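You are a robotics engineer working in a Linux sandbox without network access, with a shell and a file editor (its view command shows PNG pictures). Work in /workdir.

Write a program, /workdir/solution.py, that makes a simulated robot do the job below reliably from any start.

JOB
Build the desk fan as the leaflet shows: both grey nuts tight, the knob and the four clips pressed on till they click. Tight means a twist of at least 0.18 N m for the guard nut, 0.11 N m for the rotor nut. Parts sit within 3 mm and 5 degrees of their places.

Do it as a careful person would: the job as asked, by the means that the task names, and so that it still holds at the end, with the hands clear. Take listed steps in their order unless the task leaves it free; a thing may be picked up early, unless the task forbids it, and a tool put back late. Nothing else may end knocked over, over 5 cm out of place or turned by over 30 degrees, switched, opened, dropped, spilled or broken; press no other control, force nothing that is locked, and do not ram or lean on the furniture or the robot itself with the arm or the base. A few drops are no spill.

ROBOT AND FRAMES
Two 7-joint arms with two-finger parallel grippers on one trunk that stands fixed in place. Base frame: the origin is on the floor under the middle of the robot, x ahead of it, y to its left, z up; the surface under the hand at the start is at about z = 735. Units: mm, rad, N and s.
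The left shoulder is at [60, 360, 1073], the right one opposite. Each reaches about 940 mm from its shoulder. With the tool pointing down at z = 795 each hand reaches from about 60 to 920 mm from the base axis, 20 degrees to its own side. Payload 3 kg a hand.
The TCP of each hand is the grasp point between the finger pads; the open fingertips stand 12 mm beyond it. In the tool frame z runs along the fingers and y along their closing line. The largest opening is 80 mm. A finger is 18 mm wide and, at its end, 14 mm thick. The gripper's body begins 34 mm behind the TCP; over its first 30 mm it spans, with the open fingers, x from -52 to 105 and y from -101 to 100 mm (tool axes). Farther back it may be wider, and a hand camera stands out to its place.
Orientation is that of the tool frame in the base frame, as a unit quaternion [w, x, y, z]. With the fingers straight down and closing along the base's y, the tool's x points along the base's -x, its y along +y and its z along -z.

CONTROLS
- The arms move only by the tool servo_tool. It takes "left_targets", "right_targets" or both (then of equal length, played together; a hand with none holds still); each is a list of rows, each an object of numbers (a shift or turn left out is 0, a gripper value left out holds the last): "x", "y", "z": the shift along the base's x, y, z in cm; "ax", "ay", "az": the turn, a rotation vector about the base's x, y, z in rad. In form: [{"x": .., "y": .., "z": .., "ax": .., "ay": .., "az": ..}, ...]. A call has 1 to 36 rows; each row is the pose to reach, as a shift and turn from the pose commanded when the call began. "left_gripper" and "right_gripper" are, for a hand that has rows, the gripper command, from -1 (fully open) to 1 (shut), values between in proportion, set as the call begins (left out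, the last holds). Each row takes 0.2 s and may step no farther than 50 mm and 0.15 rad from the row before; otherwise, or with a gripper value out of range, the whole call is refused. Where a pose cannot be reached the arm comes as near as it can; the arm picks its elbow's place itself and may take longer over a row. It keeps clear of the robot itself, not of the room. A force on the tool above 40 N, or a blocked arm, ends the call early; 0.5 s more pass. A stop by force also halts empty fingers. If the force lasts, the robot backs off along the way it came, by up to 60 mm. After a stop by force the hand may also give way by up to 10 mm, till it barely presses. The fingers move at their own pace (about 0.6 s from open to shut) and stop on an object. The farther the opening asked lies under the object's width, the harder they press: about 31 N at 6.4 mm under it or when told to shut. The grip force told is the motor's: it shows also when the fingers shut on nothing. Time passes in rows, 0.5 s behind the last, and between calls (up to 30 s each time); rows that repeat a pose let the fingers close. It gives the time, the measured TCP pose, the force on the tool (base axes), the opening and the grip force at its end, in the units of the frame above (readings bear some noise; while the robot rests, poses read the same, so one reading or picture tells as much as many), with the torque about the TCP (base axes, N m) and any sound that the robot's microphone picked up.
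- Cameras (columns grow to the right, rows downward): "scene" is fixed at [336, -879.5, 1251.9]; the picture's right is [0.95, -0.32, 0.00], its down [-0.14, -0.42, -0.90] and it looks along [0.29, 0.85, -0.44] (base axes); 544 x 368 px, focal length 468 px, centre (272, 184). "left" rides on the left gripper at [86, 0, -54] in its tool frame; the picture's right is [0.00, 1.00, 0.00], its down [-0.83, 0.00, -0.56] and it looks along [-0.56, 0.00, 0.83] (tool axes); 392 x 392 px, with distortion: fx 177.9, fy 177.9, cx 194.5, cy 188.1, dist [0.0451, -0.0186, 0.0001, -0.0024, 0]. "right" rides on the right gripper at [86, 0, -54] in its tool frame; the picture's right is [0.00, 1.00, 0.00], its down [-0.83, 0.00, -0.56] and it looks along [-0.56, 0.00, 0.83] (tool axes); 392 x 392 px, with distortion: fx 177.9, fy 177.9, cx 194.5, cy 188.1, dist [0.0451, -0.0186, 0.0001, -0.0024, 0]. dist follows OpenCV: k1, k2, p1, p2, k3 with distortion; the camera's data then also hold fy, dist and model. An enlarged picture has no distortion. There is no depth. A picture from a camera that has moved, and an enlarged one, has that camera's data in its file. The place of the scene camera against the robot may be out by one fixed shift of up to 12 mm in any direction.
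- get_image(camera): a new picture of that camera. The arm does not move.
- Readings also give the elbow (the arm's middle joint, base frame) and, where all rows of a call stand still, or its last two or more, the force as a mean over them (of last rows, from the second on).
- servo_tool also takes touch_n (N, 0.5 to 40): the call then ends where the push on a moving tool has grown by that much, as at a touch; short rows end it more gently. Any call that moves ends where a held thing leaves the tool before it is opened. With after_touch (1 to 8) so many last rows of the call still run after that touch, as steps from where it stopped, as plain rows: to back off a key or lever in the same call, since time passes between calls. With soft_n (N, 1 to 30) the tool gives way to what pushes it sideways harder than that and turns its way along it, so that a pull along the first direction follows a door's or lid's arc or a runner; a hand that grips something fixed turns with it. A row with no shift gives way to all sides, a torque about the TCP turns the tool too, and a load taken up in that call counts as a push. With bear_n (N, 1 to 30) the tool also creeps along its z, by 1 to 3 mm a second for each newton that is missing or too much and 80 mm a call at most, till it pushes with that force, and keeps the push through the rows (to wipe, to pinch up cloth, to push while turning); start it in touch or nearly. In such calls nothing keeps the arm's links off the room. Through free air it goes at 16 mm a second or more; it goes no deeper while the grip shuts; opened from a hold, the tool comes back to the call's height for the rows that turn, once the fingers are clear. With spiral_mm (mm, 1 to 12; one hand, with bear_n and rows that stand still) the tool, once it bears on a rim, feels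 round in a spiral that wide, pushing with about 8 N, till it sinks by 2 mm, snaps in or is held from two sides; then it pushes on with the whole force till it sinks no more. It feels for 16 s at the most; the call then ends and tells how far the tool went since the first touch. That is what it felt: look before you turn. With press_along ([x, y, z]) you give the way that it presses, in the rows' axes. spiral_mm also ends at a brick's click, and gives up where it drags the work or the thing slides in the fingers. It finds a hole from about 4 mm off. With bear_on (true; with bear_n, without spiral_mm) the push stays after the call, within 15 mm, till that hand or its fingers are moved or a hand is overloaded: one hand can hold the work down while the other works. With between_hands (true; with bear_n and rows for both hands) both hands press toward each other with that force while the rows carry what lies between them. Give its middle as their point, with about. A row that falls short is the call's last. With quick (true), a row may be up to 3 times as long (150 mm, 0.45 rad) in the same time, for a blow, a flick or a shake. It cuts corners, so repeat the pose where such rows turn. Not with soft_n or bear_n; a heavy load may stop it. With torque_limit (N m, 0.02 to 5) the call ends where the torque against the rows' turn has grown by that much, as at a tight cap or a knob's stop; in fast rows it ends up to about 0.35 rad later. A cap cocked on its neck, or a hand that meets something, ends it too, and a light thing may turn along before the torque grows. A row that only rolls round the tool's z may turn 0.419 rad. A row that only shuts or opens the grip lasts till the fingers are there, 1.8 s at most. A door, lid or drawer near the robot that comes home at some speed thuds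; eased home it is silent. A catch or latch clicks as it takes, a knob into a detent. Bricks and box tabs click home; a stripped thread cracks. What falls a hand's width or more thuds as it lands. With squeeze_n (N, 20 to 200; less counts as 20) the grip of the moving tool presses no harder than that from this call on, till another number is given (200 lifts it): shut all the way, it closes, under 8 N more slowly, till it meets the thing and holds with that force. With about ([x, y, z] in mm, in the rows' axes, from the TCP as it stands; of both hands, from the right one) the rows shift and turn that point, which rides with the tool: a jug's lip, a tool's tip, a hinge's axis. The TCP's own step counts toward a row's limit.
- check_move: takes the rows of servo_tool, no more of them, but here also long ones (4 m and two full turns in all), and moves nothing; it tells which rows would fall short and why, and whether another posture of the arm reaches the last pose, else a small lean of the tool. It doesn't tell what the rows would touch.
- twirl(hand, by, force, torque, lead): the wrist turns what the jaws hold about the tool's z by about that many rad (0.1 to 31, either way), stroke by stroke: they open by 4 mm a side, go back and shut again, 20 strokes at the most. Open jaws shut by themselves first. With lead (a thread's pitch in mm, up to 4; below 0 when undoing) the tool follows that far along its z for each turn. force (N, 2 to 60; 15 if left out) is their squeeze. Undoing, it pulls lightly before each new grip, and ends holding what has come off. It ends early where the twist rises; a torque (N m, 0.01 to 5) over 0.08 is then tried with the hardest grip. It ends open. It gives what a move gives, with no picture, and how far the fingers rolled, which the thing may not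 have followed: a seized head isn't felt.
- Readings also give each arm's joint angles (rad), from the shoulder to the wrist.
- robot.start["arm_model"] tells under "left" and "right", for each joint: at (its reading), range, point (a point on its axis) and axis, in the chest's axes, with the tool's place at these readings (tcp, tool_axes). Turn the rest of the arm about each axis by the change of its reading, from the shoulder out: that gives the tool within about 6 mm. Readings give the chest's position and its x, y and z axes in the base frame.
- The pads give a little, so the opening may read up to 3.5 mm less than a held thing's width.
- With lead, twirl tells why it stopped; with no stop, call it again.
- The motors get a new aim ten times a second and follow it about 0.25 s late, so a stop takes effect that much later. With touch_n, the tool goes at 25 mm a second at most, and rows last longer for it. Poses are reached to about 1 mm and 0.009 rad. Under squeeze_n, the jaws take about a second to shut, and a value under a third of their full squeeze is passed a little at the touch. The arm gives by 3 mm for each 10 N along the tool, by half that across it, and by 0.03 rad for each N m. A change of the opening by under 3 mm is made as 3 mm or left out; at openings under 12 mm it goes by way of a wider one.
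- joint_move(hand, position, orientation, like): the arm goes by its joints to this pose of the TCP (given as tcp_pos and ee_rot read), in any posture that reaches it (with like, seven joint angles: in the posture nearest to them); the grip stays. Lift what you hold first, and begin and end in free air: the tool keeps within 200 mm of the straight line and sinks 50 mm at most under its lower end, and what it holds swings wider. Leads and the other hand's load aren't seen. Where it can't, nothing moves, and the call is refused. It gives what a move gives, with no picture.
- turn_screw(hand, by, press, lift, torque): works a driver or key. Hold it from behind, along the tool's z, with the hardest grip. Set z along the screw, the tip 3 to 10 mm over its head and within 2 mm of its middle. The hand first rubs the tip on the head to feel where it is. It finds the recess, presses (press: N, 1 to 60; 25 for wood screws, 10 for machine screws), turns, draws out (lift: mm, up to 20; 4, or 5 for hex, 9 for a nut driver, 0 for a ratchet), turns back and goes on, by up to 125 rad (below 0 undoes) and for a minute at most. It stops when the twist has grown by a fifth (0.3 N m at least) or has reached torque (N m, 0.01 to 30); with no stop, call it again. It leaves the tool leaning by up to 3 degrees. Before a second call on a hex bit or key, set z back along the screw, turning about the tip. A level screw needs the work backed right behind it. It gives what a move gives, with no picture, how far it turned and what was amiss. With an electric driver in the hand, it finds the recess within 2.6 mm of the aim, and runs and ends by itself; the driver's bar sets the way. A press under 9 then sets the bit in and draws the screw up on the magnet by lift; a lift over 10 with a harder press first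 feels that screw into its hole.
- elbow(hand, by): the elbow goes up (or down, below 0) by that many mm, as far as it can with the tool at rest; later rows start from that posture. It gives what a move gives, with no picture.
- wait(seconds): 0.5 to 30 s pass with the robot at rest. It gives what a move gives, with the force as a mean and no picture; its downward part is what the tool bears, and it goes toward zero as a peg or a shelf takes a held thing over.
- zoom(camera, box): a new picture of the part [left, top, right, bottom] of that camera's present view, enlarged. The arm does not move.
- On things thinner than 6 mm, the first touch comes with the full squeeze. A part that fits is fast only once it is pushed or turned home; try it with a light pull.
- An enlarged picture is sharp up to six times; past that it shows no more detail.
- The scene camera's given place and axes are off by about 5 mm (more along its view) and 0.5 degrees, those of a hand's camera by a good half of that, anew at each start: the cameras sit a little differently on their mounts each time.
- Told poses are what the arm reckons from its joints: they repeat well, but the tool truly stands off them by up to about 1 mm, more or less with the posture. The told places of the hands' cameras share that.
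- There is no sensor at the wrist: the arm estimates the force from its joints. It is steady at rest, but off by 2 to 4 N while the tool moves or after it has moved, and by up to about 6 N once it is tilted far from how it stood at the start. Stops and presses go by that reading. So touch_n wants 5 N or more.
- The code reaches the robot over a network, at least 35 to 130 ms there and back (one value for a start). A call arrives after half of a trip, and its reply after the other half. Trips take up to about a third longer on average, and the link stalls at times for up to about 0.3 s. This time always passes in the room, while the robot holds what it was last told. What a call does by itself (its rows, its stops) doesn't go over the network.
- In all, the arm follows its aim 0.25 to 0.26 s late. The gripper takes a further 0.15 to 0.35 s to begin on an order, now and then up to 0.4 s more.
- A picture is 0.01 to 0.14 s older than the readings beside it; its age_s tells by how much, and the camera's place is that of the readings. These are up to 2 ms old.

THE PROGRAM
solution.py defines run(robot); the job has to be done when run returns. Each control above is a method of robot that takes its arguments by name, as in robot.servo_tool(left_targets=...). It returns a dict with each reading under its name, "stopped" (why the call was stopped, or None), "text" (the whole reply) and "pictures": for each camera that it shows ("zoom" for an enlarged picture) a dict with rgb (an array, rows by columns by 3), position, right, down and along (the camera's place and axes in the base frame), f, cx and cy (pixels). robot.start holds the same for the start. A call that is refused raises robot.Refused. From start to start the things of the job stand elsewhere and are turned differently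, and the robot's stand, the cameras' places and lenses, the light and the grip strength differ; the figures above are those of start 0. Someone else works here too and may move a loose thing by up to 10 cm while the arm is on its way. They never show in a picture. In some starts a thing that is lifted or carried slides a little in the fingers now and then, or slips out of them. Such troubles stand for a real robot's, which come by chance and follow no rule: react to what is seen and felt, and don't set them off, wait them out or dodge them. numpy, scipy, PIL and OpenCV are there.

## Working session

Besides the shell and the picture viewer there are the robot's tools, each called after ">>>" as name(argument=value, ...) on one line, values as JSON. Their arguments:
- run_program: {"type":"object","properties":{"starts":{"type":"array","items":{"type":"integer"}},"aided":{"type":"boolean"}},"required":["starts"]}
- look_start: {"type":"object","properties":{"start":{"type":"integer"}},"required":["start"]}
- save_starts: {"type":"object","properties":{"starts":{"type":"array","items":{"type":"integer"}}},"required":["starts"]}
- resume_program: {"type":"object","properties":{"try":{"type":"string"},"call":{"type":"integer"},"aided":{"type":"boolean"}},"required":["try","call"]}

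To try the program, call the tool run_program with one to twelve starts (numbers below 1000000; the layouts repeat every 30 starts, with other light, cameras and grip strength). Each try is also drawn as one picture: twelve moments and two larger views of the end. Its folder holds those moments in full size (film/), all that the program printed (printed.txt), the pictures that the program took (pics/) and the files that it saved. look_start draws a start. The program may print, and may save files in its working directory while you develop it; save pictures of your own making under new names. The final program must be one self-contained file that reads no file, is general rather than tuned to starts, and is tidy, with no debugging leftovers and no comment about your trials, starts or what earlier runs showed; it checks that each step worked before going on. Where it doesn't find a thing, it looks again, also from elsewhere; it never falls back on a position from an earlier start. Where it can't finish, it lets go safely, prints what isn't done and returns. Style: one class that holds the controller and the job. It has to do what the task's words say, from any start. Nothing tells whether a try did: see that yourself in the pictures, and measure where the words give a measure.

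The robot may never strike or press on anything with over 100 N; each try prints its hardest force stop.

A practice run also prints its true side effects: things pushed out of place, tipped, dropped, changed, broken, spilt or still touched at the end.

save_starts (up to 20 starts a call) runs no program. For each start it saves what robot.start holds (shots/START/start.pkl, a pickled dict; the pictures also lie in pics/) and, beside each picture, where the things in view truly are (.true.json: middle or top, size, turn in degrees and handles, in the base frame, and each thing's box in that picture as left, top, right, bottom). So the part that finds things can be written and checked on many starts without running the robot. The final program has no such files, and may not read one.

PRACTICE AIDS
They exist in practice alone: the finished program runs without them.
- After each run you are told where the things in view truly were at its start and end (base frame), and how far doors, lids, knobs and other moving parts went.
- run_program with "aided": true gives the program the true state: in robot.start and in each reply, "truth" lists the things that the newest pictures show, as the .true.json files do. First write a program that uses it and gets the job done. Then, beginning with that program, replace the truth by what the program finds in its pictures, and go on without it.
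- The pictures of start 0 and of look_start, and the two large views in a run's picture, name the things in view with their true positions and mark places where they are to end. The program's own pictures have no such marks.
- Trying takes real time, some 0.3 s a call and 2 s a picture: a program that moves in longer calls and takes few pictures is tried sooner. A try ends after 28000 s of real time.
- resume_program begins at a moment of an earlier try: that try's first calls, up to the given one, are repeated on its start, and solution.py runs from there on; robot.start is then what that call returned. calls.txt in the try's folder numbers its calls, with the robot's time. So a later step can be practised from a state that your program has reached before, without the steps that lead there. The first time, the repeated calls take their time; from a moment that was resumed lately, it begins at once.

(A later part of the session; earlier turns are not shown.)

```bash
cd /workdir && cat src/core.py
```

```text
import collections
import contextlib
import copy
import functools
import itertools
import math
from types import SimpleNamespace

import cv2
import numpy as np
from scipy.ndimage import minimum_filter1d
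from scipy.spatial.transform import Rotation

TABLE = 735.0
UP = np.array([0.0, 0.0, 1.0])
DOWN = np.diag([-1.0, 1.0, -1.0])
MOUNT_AT = np.array([86.0, 0.0, -54.0])
MOUNT_AXES = Rotation.from_euler("zy", [90.0, -34.22], degrees=True).as_matrix()

# Kinds of edge: weights on the change of log colour from the inside outwards.
ANY, LIGHT, DARK, ORANGE, ON_MAT = range(5)
EDGE_WEIGHTS = np.array([[0, 0, 0], [-.5, -.1, -.4], [.33, .33, .33], [-.7, .3, .4], [-1.5, 2, -.5]])


def turn(vector):
    return Rotation.from_rotvec(vector).as_matrix()


def turn_of(matrix):
    return Rotation.from_matrix(matrix).as_rotvec()


def spin(angle):
    return turn([0.0, 0.0, angle])


def heading(angle):
    return np.array([math.cos(angle), math.sin(angle), 0.0])


def unit(vectors):
    return vectors / np.linalg.norm(vectors, axis=-1, keepdims=True)


def square_to(vectors, axes):
    """The directions of these vectors, with their parts along the axes taken away."""
    return unit(vectors - axes * np.sum(vectors * axes, axis=-1, keepdims=True))


def wrapped(angle):
    return (angle + math.pi) % (2 * math.pi) - math.pi


def pose(at, axes=None):
    return SimpleNamespace(at=np.array(at, float), axes=np.eye(3) if axes is None else axes)


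def place(frame, points):
    """Points of a frame, in that frame's parent."""
    return frame.at + np.asarray(points, float) @ frame.axes.T


def within(frame, points):
    """Points of a frame's parent, in that frame."""
    return (np.asarray(points, float) - frame.at) @ frame.axes


def chain(outer, inner):
    return pose(place(outer, inner.at), outer.axes @ inner.axes)


def inverse(frame):
    return pose(-frame.at @ frame.axes, frame.axes.T)


def yaw_of(frame):
    return math.atan2(frame.axes[1, 0], frame.axes[0, 0])


def tilt_of(frame):
    return math.acos(np.clip(frame.axes[2, 2], -1, 1))


def make_view(picture, camera):
    """A picture with its camera's pose, and its smoothed log colours."""
    smooth = cv2.GaussianBlur(picture["rgb"].astype(np.float32), (0, 0), 0.9)
    return SimpleNamespace(at=camera.at, axes=camera.axes, f=picture["f"], rgb=picture["rgb"],
                           centre=np.array([picture["cx"], picture["cy"]]) - 0.5,
                           log=np.log(smooth + 12.0))


def project(view, points):
    local = within(view, points)
    return view.centre + view.f * local[..., :2] / np.maximum(local[..., 2:], 1.0)


def sample(image, pixels):
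    grid = pixels.reshape(pixels.shape[0], -1, 2).astype(np.float32)
    values = cv2.remap(image, grid, None, cv2.INTER_LINEAR, borderMode=cv2.BORDER_REPLICATE)
    return values.reshape(pixels.shape[:-1] + image.shape[2:])


def in_sight(view, pixels, margin=3):
    rows, columns = view.rgb.shape[:2]
    return np.all((pixels > margin) & (pixels < np.array([columns, rows]) - 1 - margin), -1)


# An edge is an array of rows: point (3), tangent (3), kind.  Seen from the camera,
# the thing lies to the left of the tangent.
def line(start, end, kind, count=12):
    start, end = np.array(start, float), np.array(end, float)
    points = start + np.linspace(0, 1, count)[:, None] * (end - start)
    tangent = (end - start) / np.linalg.norm(end - start)
    return np.column_stack([points, np.tile(tangent, (count, 1)), np.full(count, kind)])


def ring(radius, z, kind, count=48, centre=(0.0, 0.0), hole=False):
    a = np.linspace(0, 2 * math.pi, count, endpoint=False)
    way = -1.0 if hole else 1.0
    return np.column_stack([centre[0] + radius * np.cos(a), centre[1] + radius * np.sin(a),
                            np.full(count, z), -way * np.sin(a), way * np.cos(a),
                            np.zeros(count), np.full(count, kind)])


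def solid(profile, centre=(0.0, 0.0)):
    """Surface points of a round body, from its (radius, z) profile."""
    return np.vstack([ring(radius, z, ANY, 72, centre)[:, :3] for radius, z in profile])


def silhouette(view, frame, points, kind, count=64):
    """The outline of the convex body that these points of the frame span."""
    pixels = project(view, place(frame, points))
    order = cv2.convexHull(pixels.astype(np.float32), clockwise=True, returnPoints=False)[:, 0]
    order = np.append(order, order[0])
    run = np.append(0, np.cumsum(np.linalg.norm(np.diff(pixels[order], axis=0), axis=1)))
    stops = (np.arange(count) + 0.5) * run[-1] / count

    def along(where):
        return np.column_stack([np.interp(where % run[-1], run, points[order, k]) for k in range(3)])

    tangents = along(stops + run[-1] / 300) - along(stops - run[-1] / 300)
    tangents /= np.linalg.norm(tangents, axis=1, keepdims=True) + 1e-9
    return np.column_stack([along(stops), tangents, np.full(count, kind)])


def edge_pixels(view, frame, edge):
    """Where an edge's points show, and its outward normals there."""
    pixels = project(view, place(frame, edge[:, :3]))
    step = project(view, place(frame, edge[:, :3] + 0.05 * edge[:, 3:6])) - pixels
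    step /= np.linalg.norm(step, axis=1, keepdims=True) + 1e-9
    return pixels, np.column_stack([-step[:, 1], step[:, 0]])


def edge_strength(view, pixels, normals, kinds, reach):
    """The strength of each point's kind of edge, pixel by pixel along its normal."""
    across = np.arange(-reach - 2, reach + 3)[None, :, None, None] * normals[:, None, None]
    sideways = np.arange(-2, 3)[None, None, :, None] * (normals[:, ::-1] * [1, -1])[:, None, None]
    colours = sample(view.log, pixels[:, None, None] + across + sideways).mean(2)
    change = colours[:, 2:] - colours[:, :-2]
    signed = np.einsum("nsc,nc->ns", change, EDGE_WEIGHTS[kinds])
    return np.where((kinds == ANY)[:, None], np.linalg.norm(change, axis=2) / 1.7, signed)


def find_edges(view, pixels, normals, kinds, reach):
    """How far along its normal each point's edge lies, and whether there is one."""
    strength = edge_strength(view, pixels, normals, kinds, reach)
    middle, before, after = strength[:, 1:-1], strength[:, :-2], strength[:, 2:]
    offsets = np.arange(-reach, reach + 1)
    peaks = np.where((middle >= before) & (middle > after), np.minimum(middle, 0.25 + 0.2 * middle), 0)
    best = np.argmax(peaks * (1 - 0.5 * (offsets / reach) ** 2), axis=1)
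    rows = np.arange(len(best))
    a, b, c = before[rows, best], middle[rows, best], after[rows, best]
    found = peaks[rows, best] > 0.025
    return offsets[best] + np.where(found, 0.5 * (a - c) / np.minimum(a - 2 * b + c, -1e-6), 0), found


def nudged(frame, step):
    return pose(frame.at + step[:3], turn(step[3:]) @ frame.axes)


def fit_pose(views, outline, guess, freedom, reaches=(4.0, 2.5, 1.5, 1.0, 0.7, 0.7)):
    """Lay a model's edges on those of the pictures.

    outline(view, frame) gives the edges that the view should show, freedom how far the
    three shifts and three turns may stray from the guess, and reaches how far (mm) each
    round searches.  The result also holds its support: the share of the edges found.
    """
    freedom = np.array(freedom, float) + 1e-5
    total = np.zeros(6)
    frame, support = guess, 0.0
    for reach_mm in reaches:
        slopes, misses, scales, hits = [], [], [], []
        for view in views:
            edge = outline(view, frame)
            pixels, normals = edge_pixels(view, frame, edge)
            seen = in_sight(view, pixels)
            if seen.sum() < 4:
                continue
            edge, pixels, normals = edge[seen], pixels[seen], normals[seen]
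            per_mm = view.f / np.median(within(view, place(frame, edge[:, :3]))[:, 2])
            reach = max(3, int(round(reach_mm * per_mm)))
            miss, found = find_edges(view, pixels, normals, edge[:, 6].astype(int), reach)
            moved = [project(view, place(nudged(frame, nudge), edge[:, :3])) for nudge in 1e-3 * np.eye(6)]
            slopes.append(np.column_stack([np.sum((m - pixels) * normals, 1) * 1e3 for m in moved])[found])
            misses.append(miss[found])
            scales.append(np.tile([max(1.0, reach / 4), max(1.5, 0.4 * per_mm)], (found.sum(), 1)))
            hits.append(len(found))
        if not hits or sum(map(len, misses)) < 8:
            support = 0.0
            break
        slope, miss, scale = np.vstack(slopes), np.concatenate(misses), np.vstack(scales)
        step = np.zeros(6)
        for widen in (4.0, 2.0, 1.4, 1.0, 1.0, 1.0):
            weight = 0.15 / (1 + ((miss - slope @ step) / (widen * scale[:, 0])) ** 2) ** 2
            step = np.linalg.solve(slope.T @ (slope * weight[:, None]) + np.diag(freedom ** -2),
                                   slope.T @ (weight * miss) - total * freedom ** -2)
        total += step
        frame = nudged(guess, total)
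        support = np.sum(np.abs(miss - slope @ step) < scale[:, 1]) / sum(hits)
    return SimpleNamespace(at=frame.at, axes=frame.axes, support=float(support))


def shift_scores(view, frame, edge, shifts, slack):
    """How well an edge lies on the picture under each of these shifts, give or take slack mm."""
    points = place(frame, edge[:, :3])
    normals = edge_pixels(view, frame, edge)[1]
    gap = max(1.5, slack * view.f / np.median(within(view, points)[:, 2]))
    smooth = cv2.GaussianBlur(view.log, (0, 0), gap / 2)
    pixels = project(view, points[None] + shifts[:, None])
    change = sample(smooth, pixels + gap * normals) - sample(smooth, pixels - gap * normals)
    kinds = edge[:, 6].astype(int)
    strength = np.where(kinds == ANY, np.linalg.norm(change, axis=2) / 1.7,
                        np.einsum("snc,nc->sn", change, EDGE_WEIGHTS[kinds]))
    return np.mean(np.tanh(strength / 0.3) * in_sight(view, pixels), axis=1)


def lattice(extents, step):
    """Shifts that fill a box of these half sizes."""
    ranges = [step * np.arange(-int(extent / step), int(extent / step) + 1) for extent in extents]
    return np.stack(np.meshgrid(*ranges, indexing="ij"), -1).reshape(-1, 3)


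def search_pose(views, outline, guess, shifts, slack, yaws=(0.0,)):
    """The guess, moved by the shift and the yaw under which its edges fit best."""
    frames = [pose(guess.at, spin(yaw) @ guess.axes) for yaw in yaws]
    scores = np.array([sum(shift_scores(view, frame, outline(view, frame), shifts, slack) for view in views)
                       for frame in frames])
    turn_index, shift_index = np.unravel_index(np.argmax(scores), scores.shape)
    return pose(guess.at + shifts[shift_index], frames[turn_index].axes)
```

```bash
cd /workdir && cat src/models.py src/survey.py
```

```text
# Outlines of a finger, as the hand's camera sees it with the jaws shut.
FINGER_EDGES = np.array([
    [[7.52, 8.3, 10.79, 7.43, 2.5, 10.7], [8.91, 9.4, -4.53, 8.82, 9.45, 7.85],
     [-6.75, 8.04, -5.85, 7.46, 8.03, -5.87], [-8.55, 2.0, -5.42, -8.64, 7.0, -5.5],
     [9.25, 14.15, -4.55, 8.75, 14.35, 7.47], [9.82, 22.34, -17.13, 8.99, 16.11, -6.56]],
    [[7.42, -2.5, 10.64, 7.49, -8.3, 10.75], [8.74, -9.4, 7.85, 8.78, -9.43, -4.54],
     [7.46, -7.96, -5.85, -6.75, -7.93, -5.85], [-8.66, -7.0, -5.5, -8.57, -2.0, -5.41],
     [8.43, -14.44, 7.45, 8.65, -14.44, -4.58], [8.82, -16.17, -6.51, 9.84, -22.24, -17.19]]])

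# Round bodies: their radius up to the shoulder, that of their top face, and that of the bore, which may go through.
Round = collections.namedtuple("Round", "radius face bottom shoulder top bore through")
ROUND = {
    "knob": Round(13.9, 13.5, 0.0, 14.0, 15.9, 3.2, False),
    "guard nut": Round(24.5, 24.3, 0.0, 9.5, 11.0, 14.3, True),
    "spacer": Round(8.9, 8.6, 0.0, 7.5, 9.0, 4.6, True),
    "rotor": Round(20.0, 18.8, 0.0, 21.0, 22.0, 4.6, True),
    "rotor nut": Round(14.0, 12.9, 0.0, 12.0, 16.0, 4.2, False),
    "dome": Round(23.0, 21.0, 35.0, 45.4, 47.0, 0.0, False),
    "clip": Round(7.75, 7.45, 0.0, 16.6, 17.5, 3.0, False),
}
# The rings (radius, z) that show round the fan's axis from above, once this part is on.
CROWNS = {
    "bowl": [(4, 180), (13.4, 141), (35, 129)],
    "guard nut": [(4, 180), (14.3, 140), (24.5, 140)],
    "spacer": [(4, 180), (8.8, 150), (14.3, 140), (24.5, 140)],
    "rotor": [(4.3, 176), (19.4, 172)],
    "rotor nut": [(13.4, 188), (19.4, 172)],
}
PIN = np.array([78.0, 0.0, 31.0])
PEGS = np.array([99.0 * heading(math.pi / 4 + k * math.pi / 2) for k in range(4)])


def finger_edge(side, width):
    shift = np.array([0.0, side * width / 2, 0.0])
    kinds = (DARK, DARK, DARK, DARK, ANY, ANY)
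    return np.vstack([line(ends[:3] + shift, ends[3:] + shift, kind, 14)
                      for ends, kind in zip(FINGER_EDGES[(1 - side) // 2], kinds)])


def turned(edge, angle):
    axes = spin(angle)
    return np.column_stack([edge[:, :3] @ axes.T, edge[:, 3:6] @ axes.T, edge[:, 6]])


def square(half, z, kind, hole=False):
    way = -1.0 if hole else 1.0
    side = line([half, way * (2 - half), z], [half, way * (half - 2), z], kind, 10)
    return np.vstack([turned(side, k * math.pi / 2) for k in range(4)])


def post(view, frame, profile, centre, kind, count=32):
    """The outline of a round post, without its foot."""
    edge = silhouette(view, frame, solid(profile, centre), kind, count)
    return edge[edge[:, 2] > profile[0][1] + 0.1]


def profile_of(name):
    body = ROUND[name]
    return [(body.radius, body.bottom), (body.radius, body.shoulder), (body.face, body.top)]


def middle_height(name, tilt):
    """How high the middle of a small part is when it rests on the mat with this tilt."""
    return ROUND[name].radius * abs(math.sin(tilt)) + ROUND[name].top / 2 * abs(math.cos(tilt))


def toppled_pose(name, topples):
    """A small part's own frame after so many quarter turns toward -x, in the frame of its place on the mat."""
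    axes = turn([0, -topples * math.pi / 2, 0])
    return pose(middle_height(name, topples * math.pi / 2) * UP - axes[:, 2] * ROUND[name].top / 2, axes)


def toppled_outline(name, topples, kind):
    points = place(toppled_pose(name, topples), solid(profile_of(name)))
    rings = [ring(ROUND[name].bore, ROUND[name].top, ANY, 16)] * (topples == 2)
    return lambda view, frame: np.vstack([silhouette(view, frame, points, kind)] + rings)


def bore_shows(view, name, frame, z):
    """Whether the end of a small part at this height of its own frame has a dark hole."""
    def brightness(radius):
        return np.median(sample(view.log, project(view, place(frame, ring(radius, z, ANY)[None, :, :3]))).mean(-1))
    return brightness(0.45 * ROUND[name].bore) < brightness(ROUND[name].bore + 2.5) - 0.2


def round_outline(name, kind=ANY):
    _, face, _, _, top, bore, through = ROUND[name]
    profile = profile_of(name)
    rings = [ring(face, top, ANY, 32)] + [ring(bore, top, ANY, 32)] * through

    def outline(view, frame):
        if name in ("rotor", "dome"):
            return np.vstack([post(view, frame, profile, (0, 0), kind, 64)] + rings)
        return np.vstack([silhouette(view, frame, solid(profile), kind)] + rings)
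    return outline


def base_points():
    corners = [(65, 20), (-15, 20), (-15, -20), (65, -20)]
    return np.array([np.array([x, y, z]) + (40 - inset) * heading(a + k * math.pi / 2)
                     for inset, z in ((0, 2), (0, 14), (1.2, 16.8), (4, 18))
                     for k, (x, y) in enumerate(corners) for a in np.linspace(0, math.pi / 2, 5)])


def base_outline(view, frame):
    return silhouette(view, frame, base_points(), ON_MAT, 120)


def pin_outline(view, frame):
    return np.vstack([post(view, frame, [(3, 20), (3, 27.5), (2.2, 31)], PIN[:2], ANY),
                      ring(2.2, 31, ANY, 16, PIN[:2])])


def shaft_outline(view, frame):
    return np.vstack([post(view, frame, [(4, 174), (4, 180.3), (3, 182)], (0, 0), ANY),
                      ring(3, 182, ANY, 24)])


def head_outline(view, frame):
    head = post(view, frame, [(33, 112), (33, 122), (32.1, 124.1), (30, 125)], (0, 0), LIGHT, 64)
    return np.vstack([shaft_outline(view, frame), head, square(16, 128, ANY), ring(13.4, 141, ANY)])


def crown_outline(name):
    rings = np.vstack([ring(radius, z, ANY) for radius, z in CROWNS[name]])
    return lambda view, frame: rings


def stand_outline(view, frame):
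    return np.vstack([base_outline(view, frame), head_outline(view, frame)])


def plate_outline(view, frame):
    return np.vstack([ring(35, 4, LIGHT), square(16.6, 4, ANY, hole=True)])


def peg_outline(view, frame):
    """A peg from straight above; the frame lies where its clip will sit."""
    return silhouette(view, frame, solid([(2.6, 0), (2.6, 8), (1.8, 11)]), LIGHT, 32)


def peg_in_eyelet_outline(view, frame):
    return np.vstack([peg_outline(view, frame), ring(4.5, -1, LIGHT, 32, hole=True), ring(8.65, -1, ANY, 32)])


def tab_outline(view, frame):
    block = np.array([[x, y, z] for x in (80, 107) for y in (-8, 8) for z in (30, 34)], float)
    edges = [silhouette(view, frame, block @ spin(math.pi / 4 + k * math.pi / 2).T, LIGHT, 32) for k in range(4)]
    edge = np.vstack(edges)
    return edge[np.hypot(edge[:, 0], edge[:, 1]) > 89]


def rim_outline(view, frame):
    return np.vstack([silhouette(view, frame, solid([(86, 24), (86, 34)]), LIGHT, 96), tab_outline(view, frame)])


def bowl_outline(view, frame):
    return np.vstack([rim_outline(view, frame), plate_outline(view, frame)])


def eyelet_outline(view, frame):
    edges = []
    for centre in PEGS[:, :2]:
        outer = silhouette(view, frame, solid([(8.65, 0), (8.65, 4)], centre), LIGHT, 28)
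        edges += [outer[np.hypot(outer[:, 0], outer[:, 1]) > 97], ring(3.8, 4, ANY, 14, centre, hole=True)]
    return np.vstack(edges)


def dome_outline(view, frame):
    return np.vstack([round_outline("dome", ORANGE)(view, frame), eyelet_outline(view, frame)])


def outline_of(name, topples=0, kind=ANY):
    if topples:
        return toppled_outline(name, topples, kind)
    return {"stand": stand_outline, "bowl": bowl_outline, "dome": dome_outline}.get(name) or round_outline(name, kind)


def sights_of(name):
    """What to look at to measure a thing: points of it, and how wide a view of each."""
    if name == "stand":
        return [((25, 0, 10), 110), ((0, 0, 135), 40), ((0, 0, 178), 14)]
    if name == "bowl":
        return [((0, 0, 20), 120), ((0, 0, 0), 45)]
    if name == "dome":
        return [((0, 0, 40), 38)] + [(peg + 2 * UP, 24) for peg in PEGS]
    return [((0, 0, ROUND[name].top / 2), ROUND[name].radius + 16)]
# The table is mapped on a grid of cells; CELLS holds their x and y.
CELL = 2.5
CELLS = np.stack(np.meshgrid(np.arange(150, 1150, CELL), np.arange(-700, 700, CELL), indexing="ij"), -1)
SOLID, ORANGE_TINT, BRASS_TINT, GREY_TINT, BARE = range(5)
HUE_WEIGHTS = np.array([[-.7, 1, -.3], [1, 0, -1], [1, -1, 0], [.33, .33, .33]], np.float32)


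def ramp(values, low, high):
    return np.clip((values - low) / (high - low), 0, 1)


def mat_hue(views):
    """The usual greenness, warmth, redness and brightness of the mat in these views."""
    hues = np.vstack([view.log[::4, ::4].reshape(-1, 3) for view in views]) @ HUE_WEIGHTS.T
    return np.median(hues[hues[:, 0] > 0.55 * np.percentile(hues[:, 0], 85)], axis=0)


def tints(view, mat):
    """For each pixel: how far it is not mat, orange, brass and dark grey."""
    green, warm, _, bright = np.moveaxis(view.log @ HUE_WEIGHTS.T - mat.astype(np.float32), -1, 0)
    neutral, yellow = ramp(-green, 0.04, 0.11), ramp(warm, 0.3, 0.55)
    redness = -green / np.maximum(warm, 0.3)
    brass, orange = yellow * ramp(-redness, -0.2, -0.12), yellow * ramp(-np.abs(redness - 0.3), -0.18, -0.1)
    grey = neutral * ramp(-np.abs(warm), -0.4, -0.25) * ramp(-bright, -0.65, -0.4)
    solid_share = np.maximum(neutral, ramp(np.abs(warm), 0.3, 0.55))
    return np.dstack([cv2.dilate(solid_share, np.ones((3, 3))), orange, brass, grey])


def overhead(views, z):
    """Maps of what all views agree stands at this height over the table."""
    points = np.dstack([CELLS, np.full(CELLS.shape[:2], TABLE + z)])
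    bare, colours = np.zeros(CELLS.shape[:2], np.float32), np.zeros((*CELLS.shape[:2], 4), np.float32)
    for view in views:
        pixels = project(view, points)
        tint, seen = sample(view.tints, pixels), in_sight(view, pixels, 1)
        bare = np.maximum(bare, (1 - tint[..., SOLID]) * seen)
        colours = np.maximum(colours, tint * seen[..., None])
    return np.dstack([colours * (1 - bare[..., None]), bare])


def leaflet_distances(views):
    """For each cell: how far it is from where a leaflet or the wall rises."""
    points = np.dstack([CELLS, np.full(CELLS.shape[:2], TABLE)])
    balance = np.zeros(CELLS.shape[:2], np.float32)
    for view in views:
        pixels = project(view, points)
        balance += (sample(view.tints, pixels)[..., SOLID] - 0.55) * in_sight(view, pixels, 1)
    covered = cv2.morphologyEx((balance >= 0).astype(np.uint8), cv2.MORPH_CLOSE, np.ones((5, 5)))
    covered = cv2.morphologyEx(covered, cv2.MORPH_OPEN, np.ones((41, 41)))
    foot = CELLS[-1, 0, 0] - CELL * np.cumprod(covered[::-1], axis=0).sum(0)
    before = CELLS[..., 0] < np.where((foot > 700) & (foot < minimum_filter1d(foot, 17) + 12), foot, 1100.0)
    return CELL * cv2.distanceTransform(before.astype(np.uint8), cv2.DIST_L2, 5)


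def mat_cells(level):
    """The cells of the mat that nothing covers."""
    bare = cv2.morphologyEx((level[..., BARE] > 0.5).astype(np.uint8), cv2.MORPH_CLOSE, np.ones((2, 2)))
    labels = cv2.connectedComponents(bare)[1]
    return labels == 1 + np.argmax(np.bincount(labels.ravel(), minlength=2)[1:])


def band(inner, outer, centre=(0.0, 0.0)):
    """Points that fill a flat ring."""
    points = lattice((outer, outer, 0), 1.0)[:, :2]
    return points[(np.hypot(*points.T) >= inner) & (np.hypot(*points.T) <= outer)] + centre


def blade_band(middle, half_angle):
    """Points that fill three sectors of the rotor's disc."""
    points = band(25, 64)
    return points[np.abs(wrapped(3 * (np.arctan2(points[:, 1], points[:, 0]) - middle))) < 3 * half_angle]


def base_band(inner, outer):
    """Points that lie this far outside the foot of the stand."""
    points = lattice((140, 140, 0), 2.0)[:, :2]
    beyond = np.hypot(*np.maximum(np.abs(points - (25, 0)) - (40, 20), 0).T) - 40
    return points[(beyond >= inner) & (beyond <= outer)]


TABS = np.vstack([band(0, 7, peg[:2]) for peg in PEGS])
# What a thing looks like from above: terms of tint, height and points.
PATTERNS = {
    "stand": [(SOLID, 10, base_band(-12, -4)), (BARE, 10, base_band(6, 13)), (SOLID, 115, band(15, 28)),
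              (SOLID, 140, band(0, 14)), (SOLID, 165, band(0, 3))],
    "fan": [(SOLID, 155, band(82, 86)), (BARE, 155, band(92, 97)), (SOLID, 115, band(15, 28)), (SOLID, 155, TABS)],
    "bowl": [(SOLID, 30, band(82, 86)), (BARE, 30, band(92, 97)), (SOLID, 6, band(25, 33)), (BARE, 6, band(0, 12)),
             (SOLID, 30, TABS)],
    "dome": [(SOLID, 6, band(82, 86)), (BARE, 6, band(92, 97)), (ORANGE_TINT, 44, band(0, 19)), (SOLID, 6, TABS)],
    "rotor": [(ORANGE_TINT, 10, band(0, 19)), (ORANGE_TINT, 10, blade_band(0, 0.48)), (BARE, 10, blade_band(math.pi / 3, 0.4))],
    "knob": [(ORANGE_TINT, 16, band(0, 11)), (BARE, 16, band(18, 22))],
    "guard nut": [(GREY_TINT, 10, band(16, 23)), (BARE, 10, band(7, 11)), (BARE, 10, band(29, 33))],
    "spacer": [(BRASS_TINT, 6, band(0, 8)), (BARE, 6, band(13, 17))],
    "rotor nut": [(GREY_TINT, 16, band(8, 12)), (GREY_TINT, 16, band(0, 8)), (BARE, 16, band(18, 22))],
    "clip": [(GREY_TINT, 16, band(0, 6)), (BARE, 16, band(11, 14)), (BARE, 10, band(14, 22))],
}
SYMMETRY = {"stand": 2 * math.pi, "fan": math.pi / 2, "bowl": math.pi / 2, "dome": math.pi / 2, "rotor": 2 * math.pi / 3}


def match(levels, name):
    """For each cell: how well the thing's pattern fits there, and at which yaw."""
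    best, best_yaw = np.zeros(CELLS.shape[:2], np.float32), np.zeros(CELLS.shape[:2])
    for yaw in np.arange(0, SYMMETRY.get(name, 0.1), 0.1):
        score = 1.0
        for tint, z, points in PATTERNS[name]:
            points = points @ spin(yaw)[:2, :2].T / CELL
            half = int(np.abs(points).max()) + 1.5
            kernel = np.histogram2d(*points.T, bins=int(2 * half), range=[[-half, half]] * 2)[0] / len(points)
            share = cv2.filter2D(levels(z)[..., tint], -1, kernel, borderType=cv2.BORDER_CONSTANT)
            score = score * share ** (2 if tint == BARE and half < 15 else 1)
        best_yaw[score > best] = yaw
        best = np.maximum(best, score)
    return best, best_yaw


def cell_distances(point):
    return np.linalg.norm(CELLS - point[:2], axis=2)


def cell_of(points):
    """The indices of the cells nearest to these points."""
    steps = np.clip(np.rint((points[..., :2] - CELLS[0, 0]) / CELL), 0, np.array(CELLS.shape[:2]) - 1).astype(int)
    return steps[..., 0], steps[..., 1]


def best_cell(scores):
    return np.unravel_index(np.argmax(scores), scores.shape)
```

```bash
cd /workdir && cat src/plan.py
```

```text
# grip: the TCP's height over the part's bottom; width: what the jaws then read; leans: the leans of the
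# tool with which it can go on the fan; entry, rest, seat: the height of its bottom where it meets its
# post, where it comes to rest when lowered, and where it ends; fit: how far it must sink to be on the post.
Part = collections.namedtuple("Part", "grip width leans entry rest seat fit")
PARTS = {
    "stand": Part(160, 7, (0,), 0, 0, 0, 0),
    "knob": Part(16, 27, (.28,), 31, 21.3, 20, 5),
    "bowl": Part(38, 2, (0,), 128, 125, 125, 1),
    "guard nut": Part(18, 48, (0, -.15), 141, 135.9, 129, 2.5),
    "spacer": Part(14, 17, (0, -.15, .15, -.3), 182, 141, 141, 7),
    "rotor": Part(27, 39, (0, -.15, .15), 182, 150, 150, 7),
    "rotor nut": Part(15, 27, (0, -.15, .15, -.3, .3), 182, 178.9, 172, 1.2),
    "dome": Part(50, 45, (0,), 175, 159, 159, 12),
    "clip": Part(17, 15, (0, -.15, .15, -.3, .3), 175, 165.5, 164, 2.5),
}
GUARDS = ("bowl", "dome")
SMALL = ("knob", "guard nut", "spacer", "rotor nut", "clip")
# A tool that leans by a positive angle has its camera's side down.
ANY_LEAN = (0, -.15, .15, -.3, .3, .4, -.45, -.6, -.75)
TIPPING_LEAN = 0.4
CANTS = {"clip": (-.35, -.25, -.15, .15, .25, .35), "knob": (-.15, .15), "rotor nut": (-.15, .15), "spacer": (-.12, .12)}
YAWS = np.linspace(0, 2 * math.pi, 32, endpoint=False)

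# The room that things take, as upright discs: x, y, top, radius.
BULK = {name: [(0, 0, body.top, body.radius)] for name, body in ROUND.items()}
FOOT = [(x, y, 18, 40) for x in (-15, 12, 38, 65) for y in (-20, 20)]
BULK["stand"] = FOOT + [(78, 0, 31, 4), (0, 0, 128, 34), (0, 42, 112, 18), (0, -42, 112, 18), (0, 0, 141, 14), (0, 0, 182, 4)]
BULK["bowl"] = ([(0, 0, 9, 62)] + [(*74 * heading(a)[:2], 34, 14) for a in np.arange(24) * math.pi / 12]
                + [(*peg[:2], top, radius) for peg in PEGS for top, radius in ((34, 10), (50, 3))])
BULK["dome"] += [(0, 0, 18, 87), (0, 0, 30, 70), (0, 0, 38, 50)] + [(*peg[:2], 4, 9) for peg in PEGS]
BULK["rotor"] += [(0, 0, 14, 68)]

# The hand behind its fingers, as balls: x, y, z, radius.
HAND_BALLS = np.array([(x, y, -44, 10) for x in (-22, 0, 22) for y in np.linspace(-91, 91, 11)]
                      + [(x, y, -75, 10) for x in (-22, 22) for y in (-91, -65, 65, 91)]
                      + [(-42, y, z, 10) for y in np.linspace(-40, 40, 5) for z in (-57, -75)]
                      + [(x, y, z, 10) for x, z in ((50, -60), (75, -44), (95, -44)) for y in (-14, 0, 14)]
                      + [(0, 0, z, 58) for z in (-110, -160, -210)], float)
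# The wrist and the forearm, as balls of ARM_RADIUS: how far up the forearm, and how far to its side.
ARM_BALLS = np.array([(0, -75), (0, 0), (0, 75), (90, -65), (90, 0), (90, 65), (180, 0)], float)
ARM_RADIUS, UPPER_ARM, FOREARM, FOREARM_KINK = 55.0, 326.6, 392.8, 0.21
LAST_JOINT_MIDDLE, LAST_JOINT_SWING, LEAST_WRIST_PITCH = -0.785, 2.45, -0.25
SHORTEST_STRETCH, LONGEST_STRETCH = 200.0, 708.0
LEAFLET_SLOPE = 1.75


def thing(name, frame, topples=0):
    """A thing at its place.  A small part may lie on its side (one topple) or upside down (two)."""
    return SimpleNamespace(name=name, at=frame.at, axes=frame.axes, topples=topples, ends_known=True)


def radius_of(name):
    return max(math.hypot(x, y) + radius for x, y, _, radius in BULK[name])


def top_of(name):
    return max(disc[2] for disc in BULK[name])


def elbow_room(name):
    """How far from the fan's shaft a loose part has to lie."""
    return radius_of(name) + (80 if name in GUARDS else 120 if name in ("knob", "rotor") else 160)


def opening_for(name, canted=False):
    return PARTS[name].width + (22 if name in GUARDS else 10 if canted else 18)


def discs_of(item):
    bulk = np.array(BULK[item.name], float)
    if item.topples == 1:
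        bulk[0, 2:] = 2 * bulk[0, 3], math.hypot(bulk[0, 3], bulk[0, 2] / 2)
    return np.column_stack([place(item, bulk[:, :3]), bulk[:, 3]])


def finger_balls(opening):
    return np.array([(x, side * (opening / 2 + y), z, 3) for x in (-6, 6) for side in (-1, 1)
                     for y, z in ((3, 9), (11, 7), (11, -5), (19, -17))], float)


def grip_pose(name, yaw, lean, cant=0.0):
    """The tool's pose in a part's frame, when it grips that part.  With a cant, one finger stands higher than the other."""
    axes = spin(yaw) @ turn([cant, -lean, 0]) @ DOWN
    dip = 12 * math.cos(lean) + 9 * abs(math.sin(lean))
    height = max(PARTS[name].grip, dip + 1.5)
    if cant:
        height = max(height, dip * math.cos(cant) + (opening_for(name, True) / 2 + 14) * abs(math.sin(cant)) - 0.7)
    pads = (height - 12 + top_of(name)) / 2
    return pose(pads * UP + axes[:, 2] * (height - pads) / axes[2, 2], axes)


def tipping_grip(height, yaw, lean):
    """The tool's pose that has a small part's middle, at this height, just inside the fingertips."""
    axes = spin(yaw) @ turn([0, -lean, 0]) @ DOWN
    return pose(height * UP - axes @ [-3, 0, 8.5], axes)


def grips_of(name, leans, topples=0, cants=(0.0,)):
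    if topples:
        height = max(9.0, middle_height(name, topples * math.pi / 2))
        yaws = YAWS if topples == 2 else (0.0,) if leans == (TIPPING_LEAN,) and not ROUND[name].through else (0.0, math.pi)
        return [tipping_grip(height, yaw, lean) for lean in leans for yaw in yaws]
    if name == "bowl":
        flats = [k * math.pi / 2 + way * math.pi / 16 for k in range(4) for way in (-1, 1)]
        return [pose(82.2 * heading(flat) + PARTS[name].grip * UP, spin(flat + way * math.pi / 2) @ DOWN)
                for flat in flats for way in (-1, 1)]
    yaws = {"stand": (math.pi / 2, -math.pi / 2), "dome": YAWS[4::8]}.get(name, YAWS)
    return [grip_pose(name, yaw, lean, cant) for cant in cants for lean in leans for yaw in yaws]


# A stance is a tool pose as six numbers: position, lean (a level rotation vector) and yaw.
def stance_pose(stances):
    zeros = np.zeros_like(stances[..., :1])
    lean, yaw = np.concatenate([stances[..., 3:5], zeros], -1), np.concatenate([zeros, zeros, stances[..., 5:]], -1)
    return pose(stances[..., :3], turn(lean) @ turn(yaw) @ DOWN)


def stance_of(hand, tool, last_joint=LAST_JOINT_MIDDLE):
    """The stance of a tool pose, with the yaw that puts the arm's last joint nearest to this angle."""
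    down = tool.axes[:, 2]
    lean = np.cross(-UP, down)
    lean *= math.atan2(np.linalg.norm(lean), -down[2]) / (np.linalg.norm(lean) + 1e-12)
    yaw = yaw_of(pose(tool.at, turn(-lean) @ tool.axes @ DOWN))
    out = tool.at - 207 * down - hand.shoulder
    near = math.atan2(out[1], out[0]) + hand.side * last_joint
    return np.array([*tool.at, *lean[:2], near + wrapped(yaw - near)])


def upright(at, yaw):
    return np.array([*at, 0.0, 0.0, yaw])


def raised(stance, by):
    return stance + [0, 0, by, 0, 0, 0]


def overlooking(point, yaw, height, short=0.0):
    """The stance that puts the camera this high over a point, or so much short of it."""
    return upright(point + (height + MOUNT_AT[2]) * UP + (MOUNT_AT[0] - short) * heading(yaw), yaw)


def route(start, goals, pace):
    """Stances along straight lines through the goals, a step apart; the steps downward are short."""
    steps = []
    for goal in goals:
        change = goal - start
        count = max(1, math.ceil(max(np.linalg.norm(change[:3]) / pace, -change[2] / 24, np.linalg.norm(change[3:]) / 0.14)))
        steps += [start + change * (k + 1) / count for k in range(count)]
        start = goal
    return steps


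def arm_state(hand, stances):
    """How the arm stands for each stance, with its elbow up.

    It tells the stretch from shoulder to wrist, the wrist's pitch, how far the last
    joint has rolled from its middle, and the balls of the wrist and the forearm.  These
    come twice, as the wrist may stand toward the elbow or toward the shoulder.
    """
    axes = stance_pose(stances).axes
    down = axes[..., 2]
    flange = stances[:, :3] - 207 * down
    forearm, homeward = unit(hand.shoulder - flange), square_to(hand.shoulder - flange, UP)
    for _ in range(2):
        back = square_to(forearm + 0.3 * homeward, down)
        wrist = flange + 88 * back
        stretch, inward = np.linalg.norm(hand.shoulder - wrist, axis=1), unit(hand.shoulder - wrist)
        cosine = np.clip((stretch ** 2 + FOREARM ** 2 - UPPER_ARM ** 2) / (2 * FOREARM * stretch), -1, 1)
        rise = FOREARM_KINK + np.arccos(cosine)[:, None]
        forearm = np.cos(rise) * inward + np.sin(rise) * square_to(UP, inward)
    centres = np.hstack([(flange + 88 * way)[:, None] + ARM_BALLS[:, :1] * forearm[:, None]
                         + ARM_BALLS[:, 1:] * np.cross(down, way)[:, None] for way in (back, square_to(homeward, down))])
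    rough = stances[:, 5] - np.arctan2(-inward[:, 1], -inward[:, 0])
    roll = rough + wrapped(np.arctan2(np.sum(back * axes[..., 1], 1), np.sum(back * axes[..., 0], 1)) - rough)
    return SimpleNamespace(stretch=stretch, pitch=np.arctan2(np.sum(forearm * back, 1), -np.sum(forearm * down, 1)),
                           roll=hand.side * roll - LAST_JOINT_MIDDLE,
                           balls=np.concatenate([centres, np.full((*centres.shape[:2], 1), ARM_RADIUS)], -1))


def carried(stances, balls):
    """Balls of the tool's frame, in the base frame for each stance."""
    tools = stance_pose(stances)
    centres = tools.at[:, None] + balls[:, :3] @ tools.axes.transpose(0, 2, 1)
    return np.concatenate([centres, np.broadcast_to(balls[:, 3:], (*centres.shape[:2], 1))], -1)


def least_gap(balls, discs, leaflet, flat=False):
    """For each set of balls (or flat discs): its least distance from the discs and from the leaflet."""
    spread, radius = (balls[..., 3], 0.0) if flat else (0.0 * balls[..., 3], balls[..., 3])
    aside = np.linalg.norm(balls[..., None, :2] - discs[:, :2], axis=-1) - discs[:, 3] - spread[..., None]
    above = balls[..., None, 2] - discs[:, 2]
    gap = np.hypot(np.maximum(aside, 0), np.maximum(above, 0)) + np.minimum(np.maximum(aside, above), 0)
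    down_the_slope = balls[..., :2] - (balls[..., 2:3] - TABLE) * [1 / LEAFLET_SLOPE, 0]
    return (np.minimum(gap.min(-1), 0.9 * leaflet[cell_of(down_the_slope)] - spread) - radius).min(-1)
```

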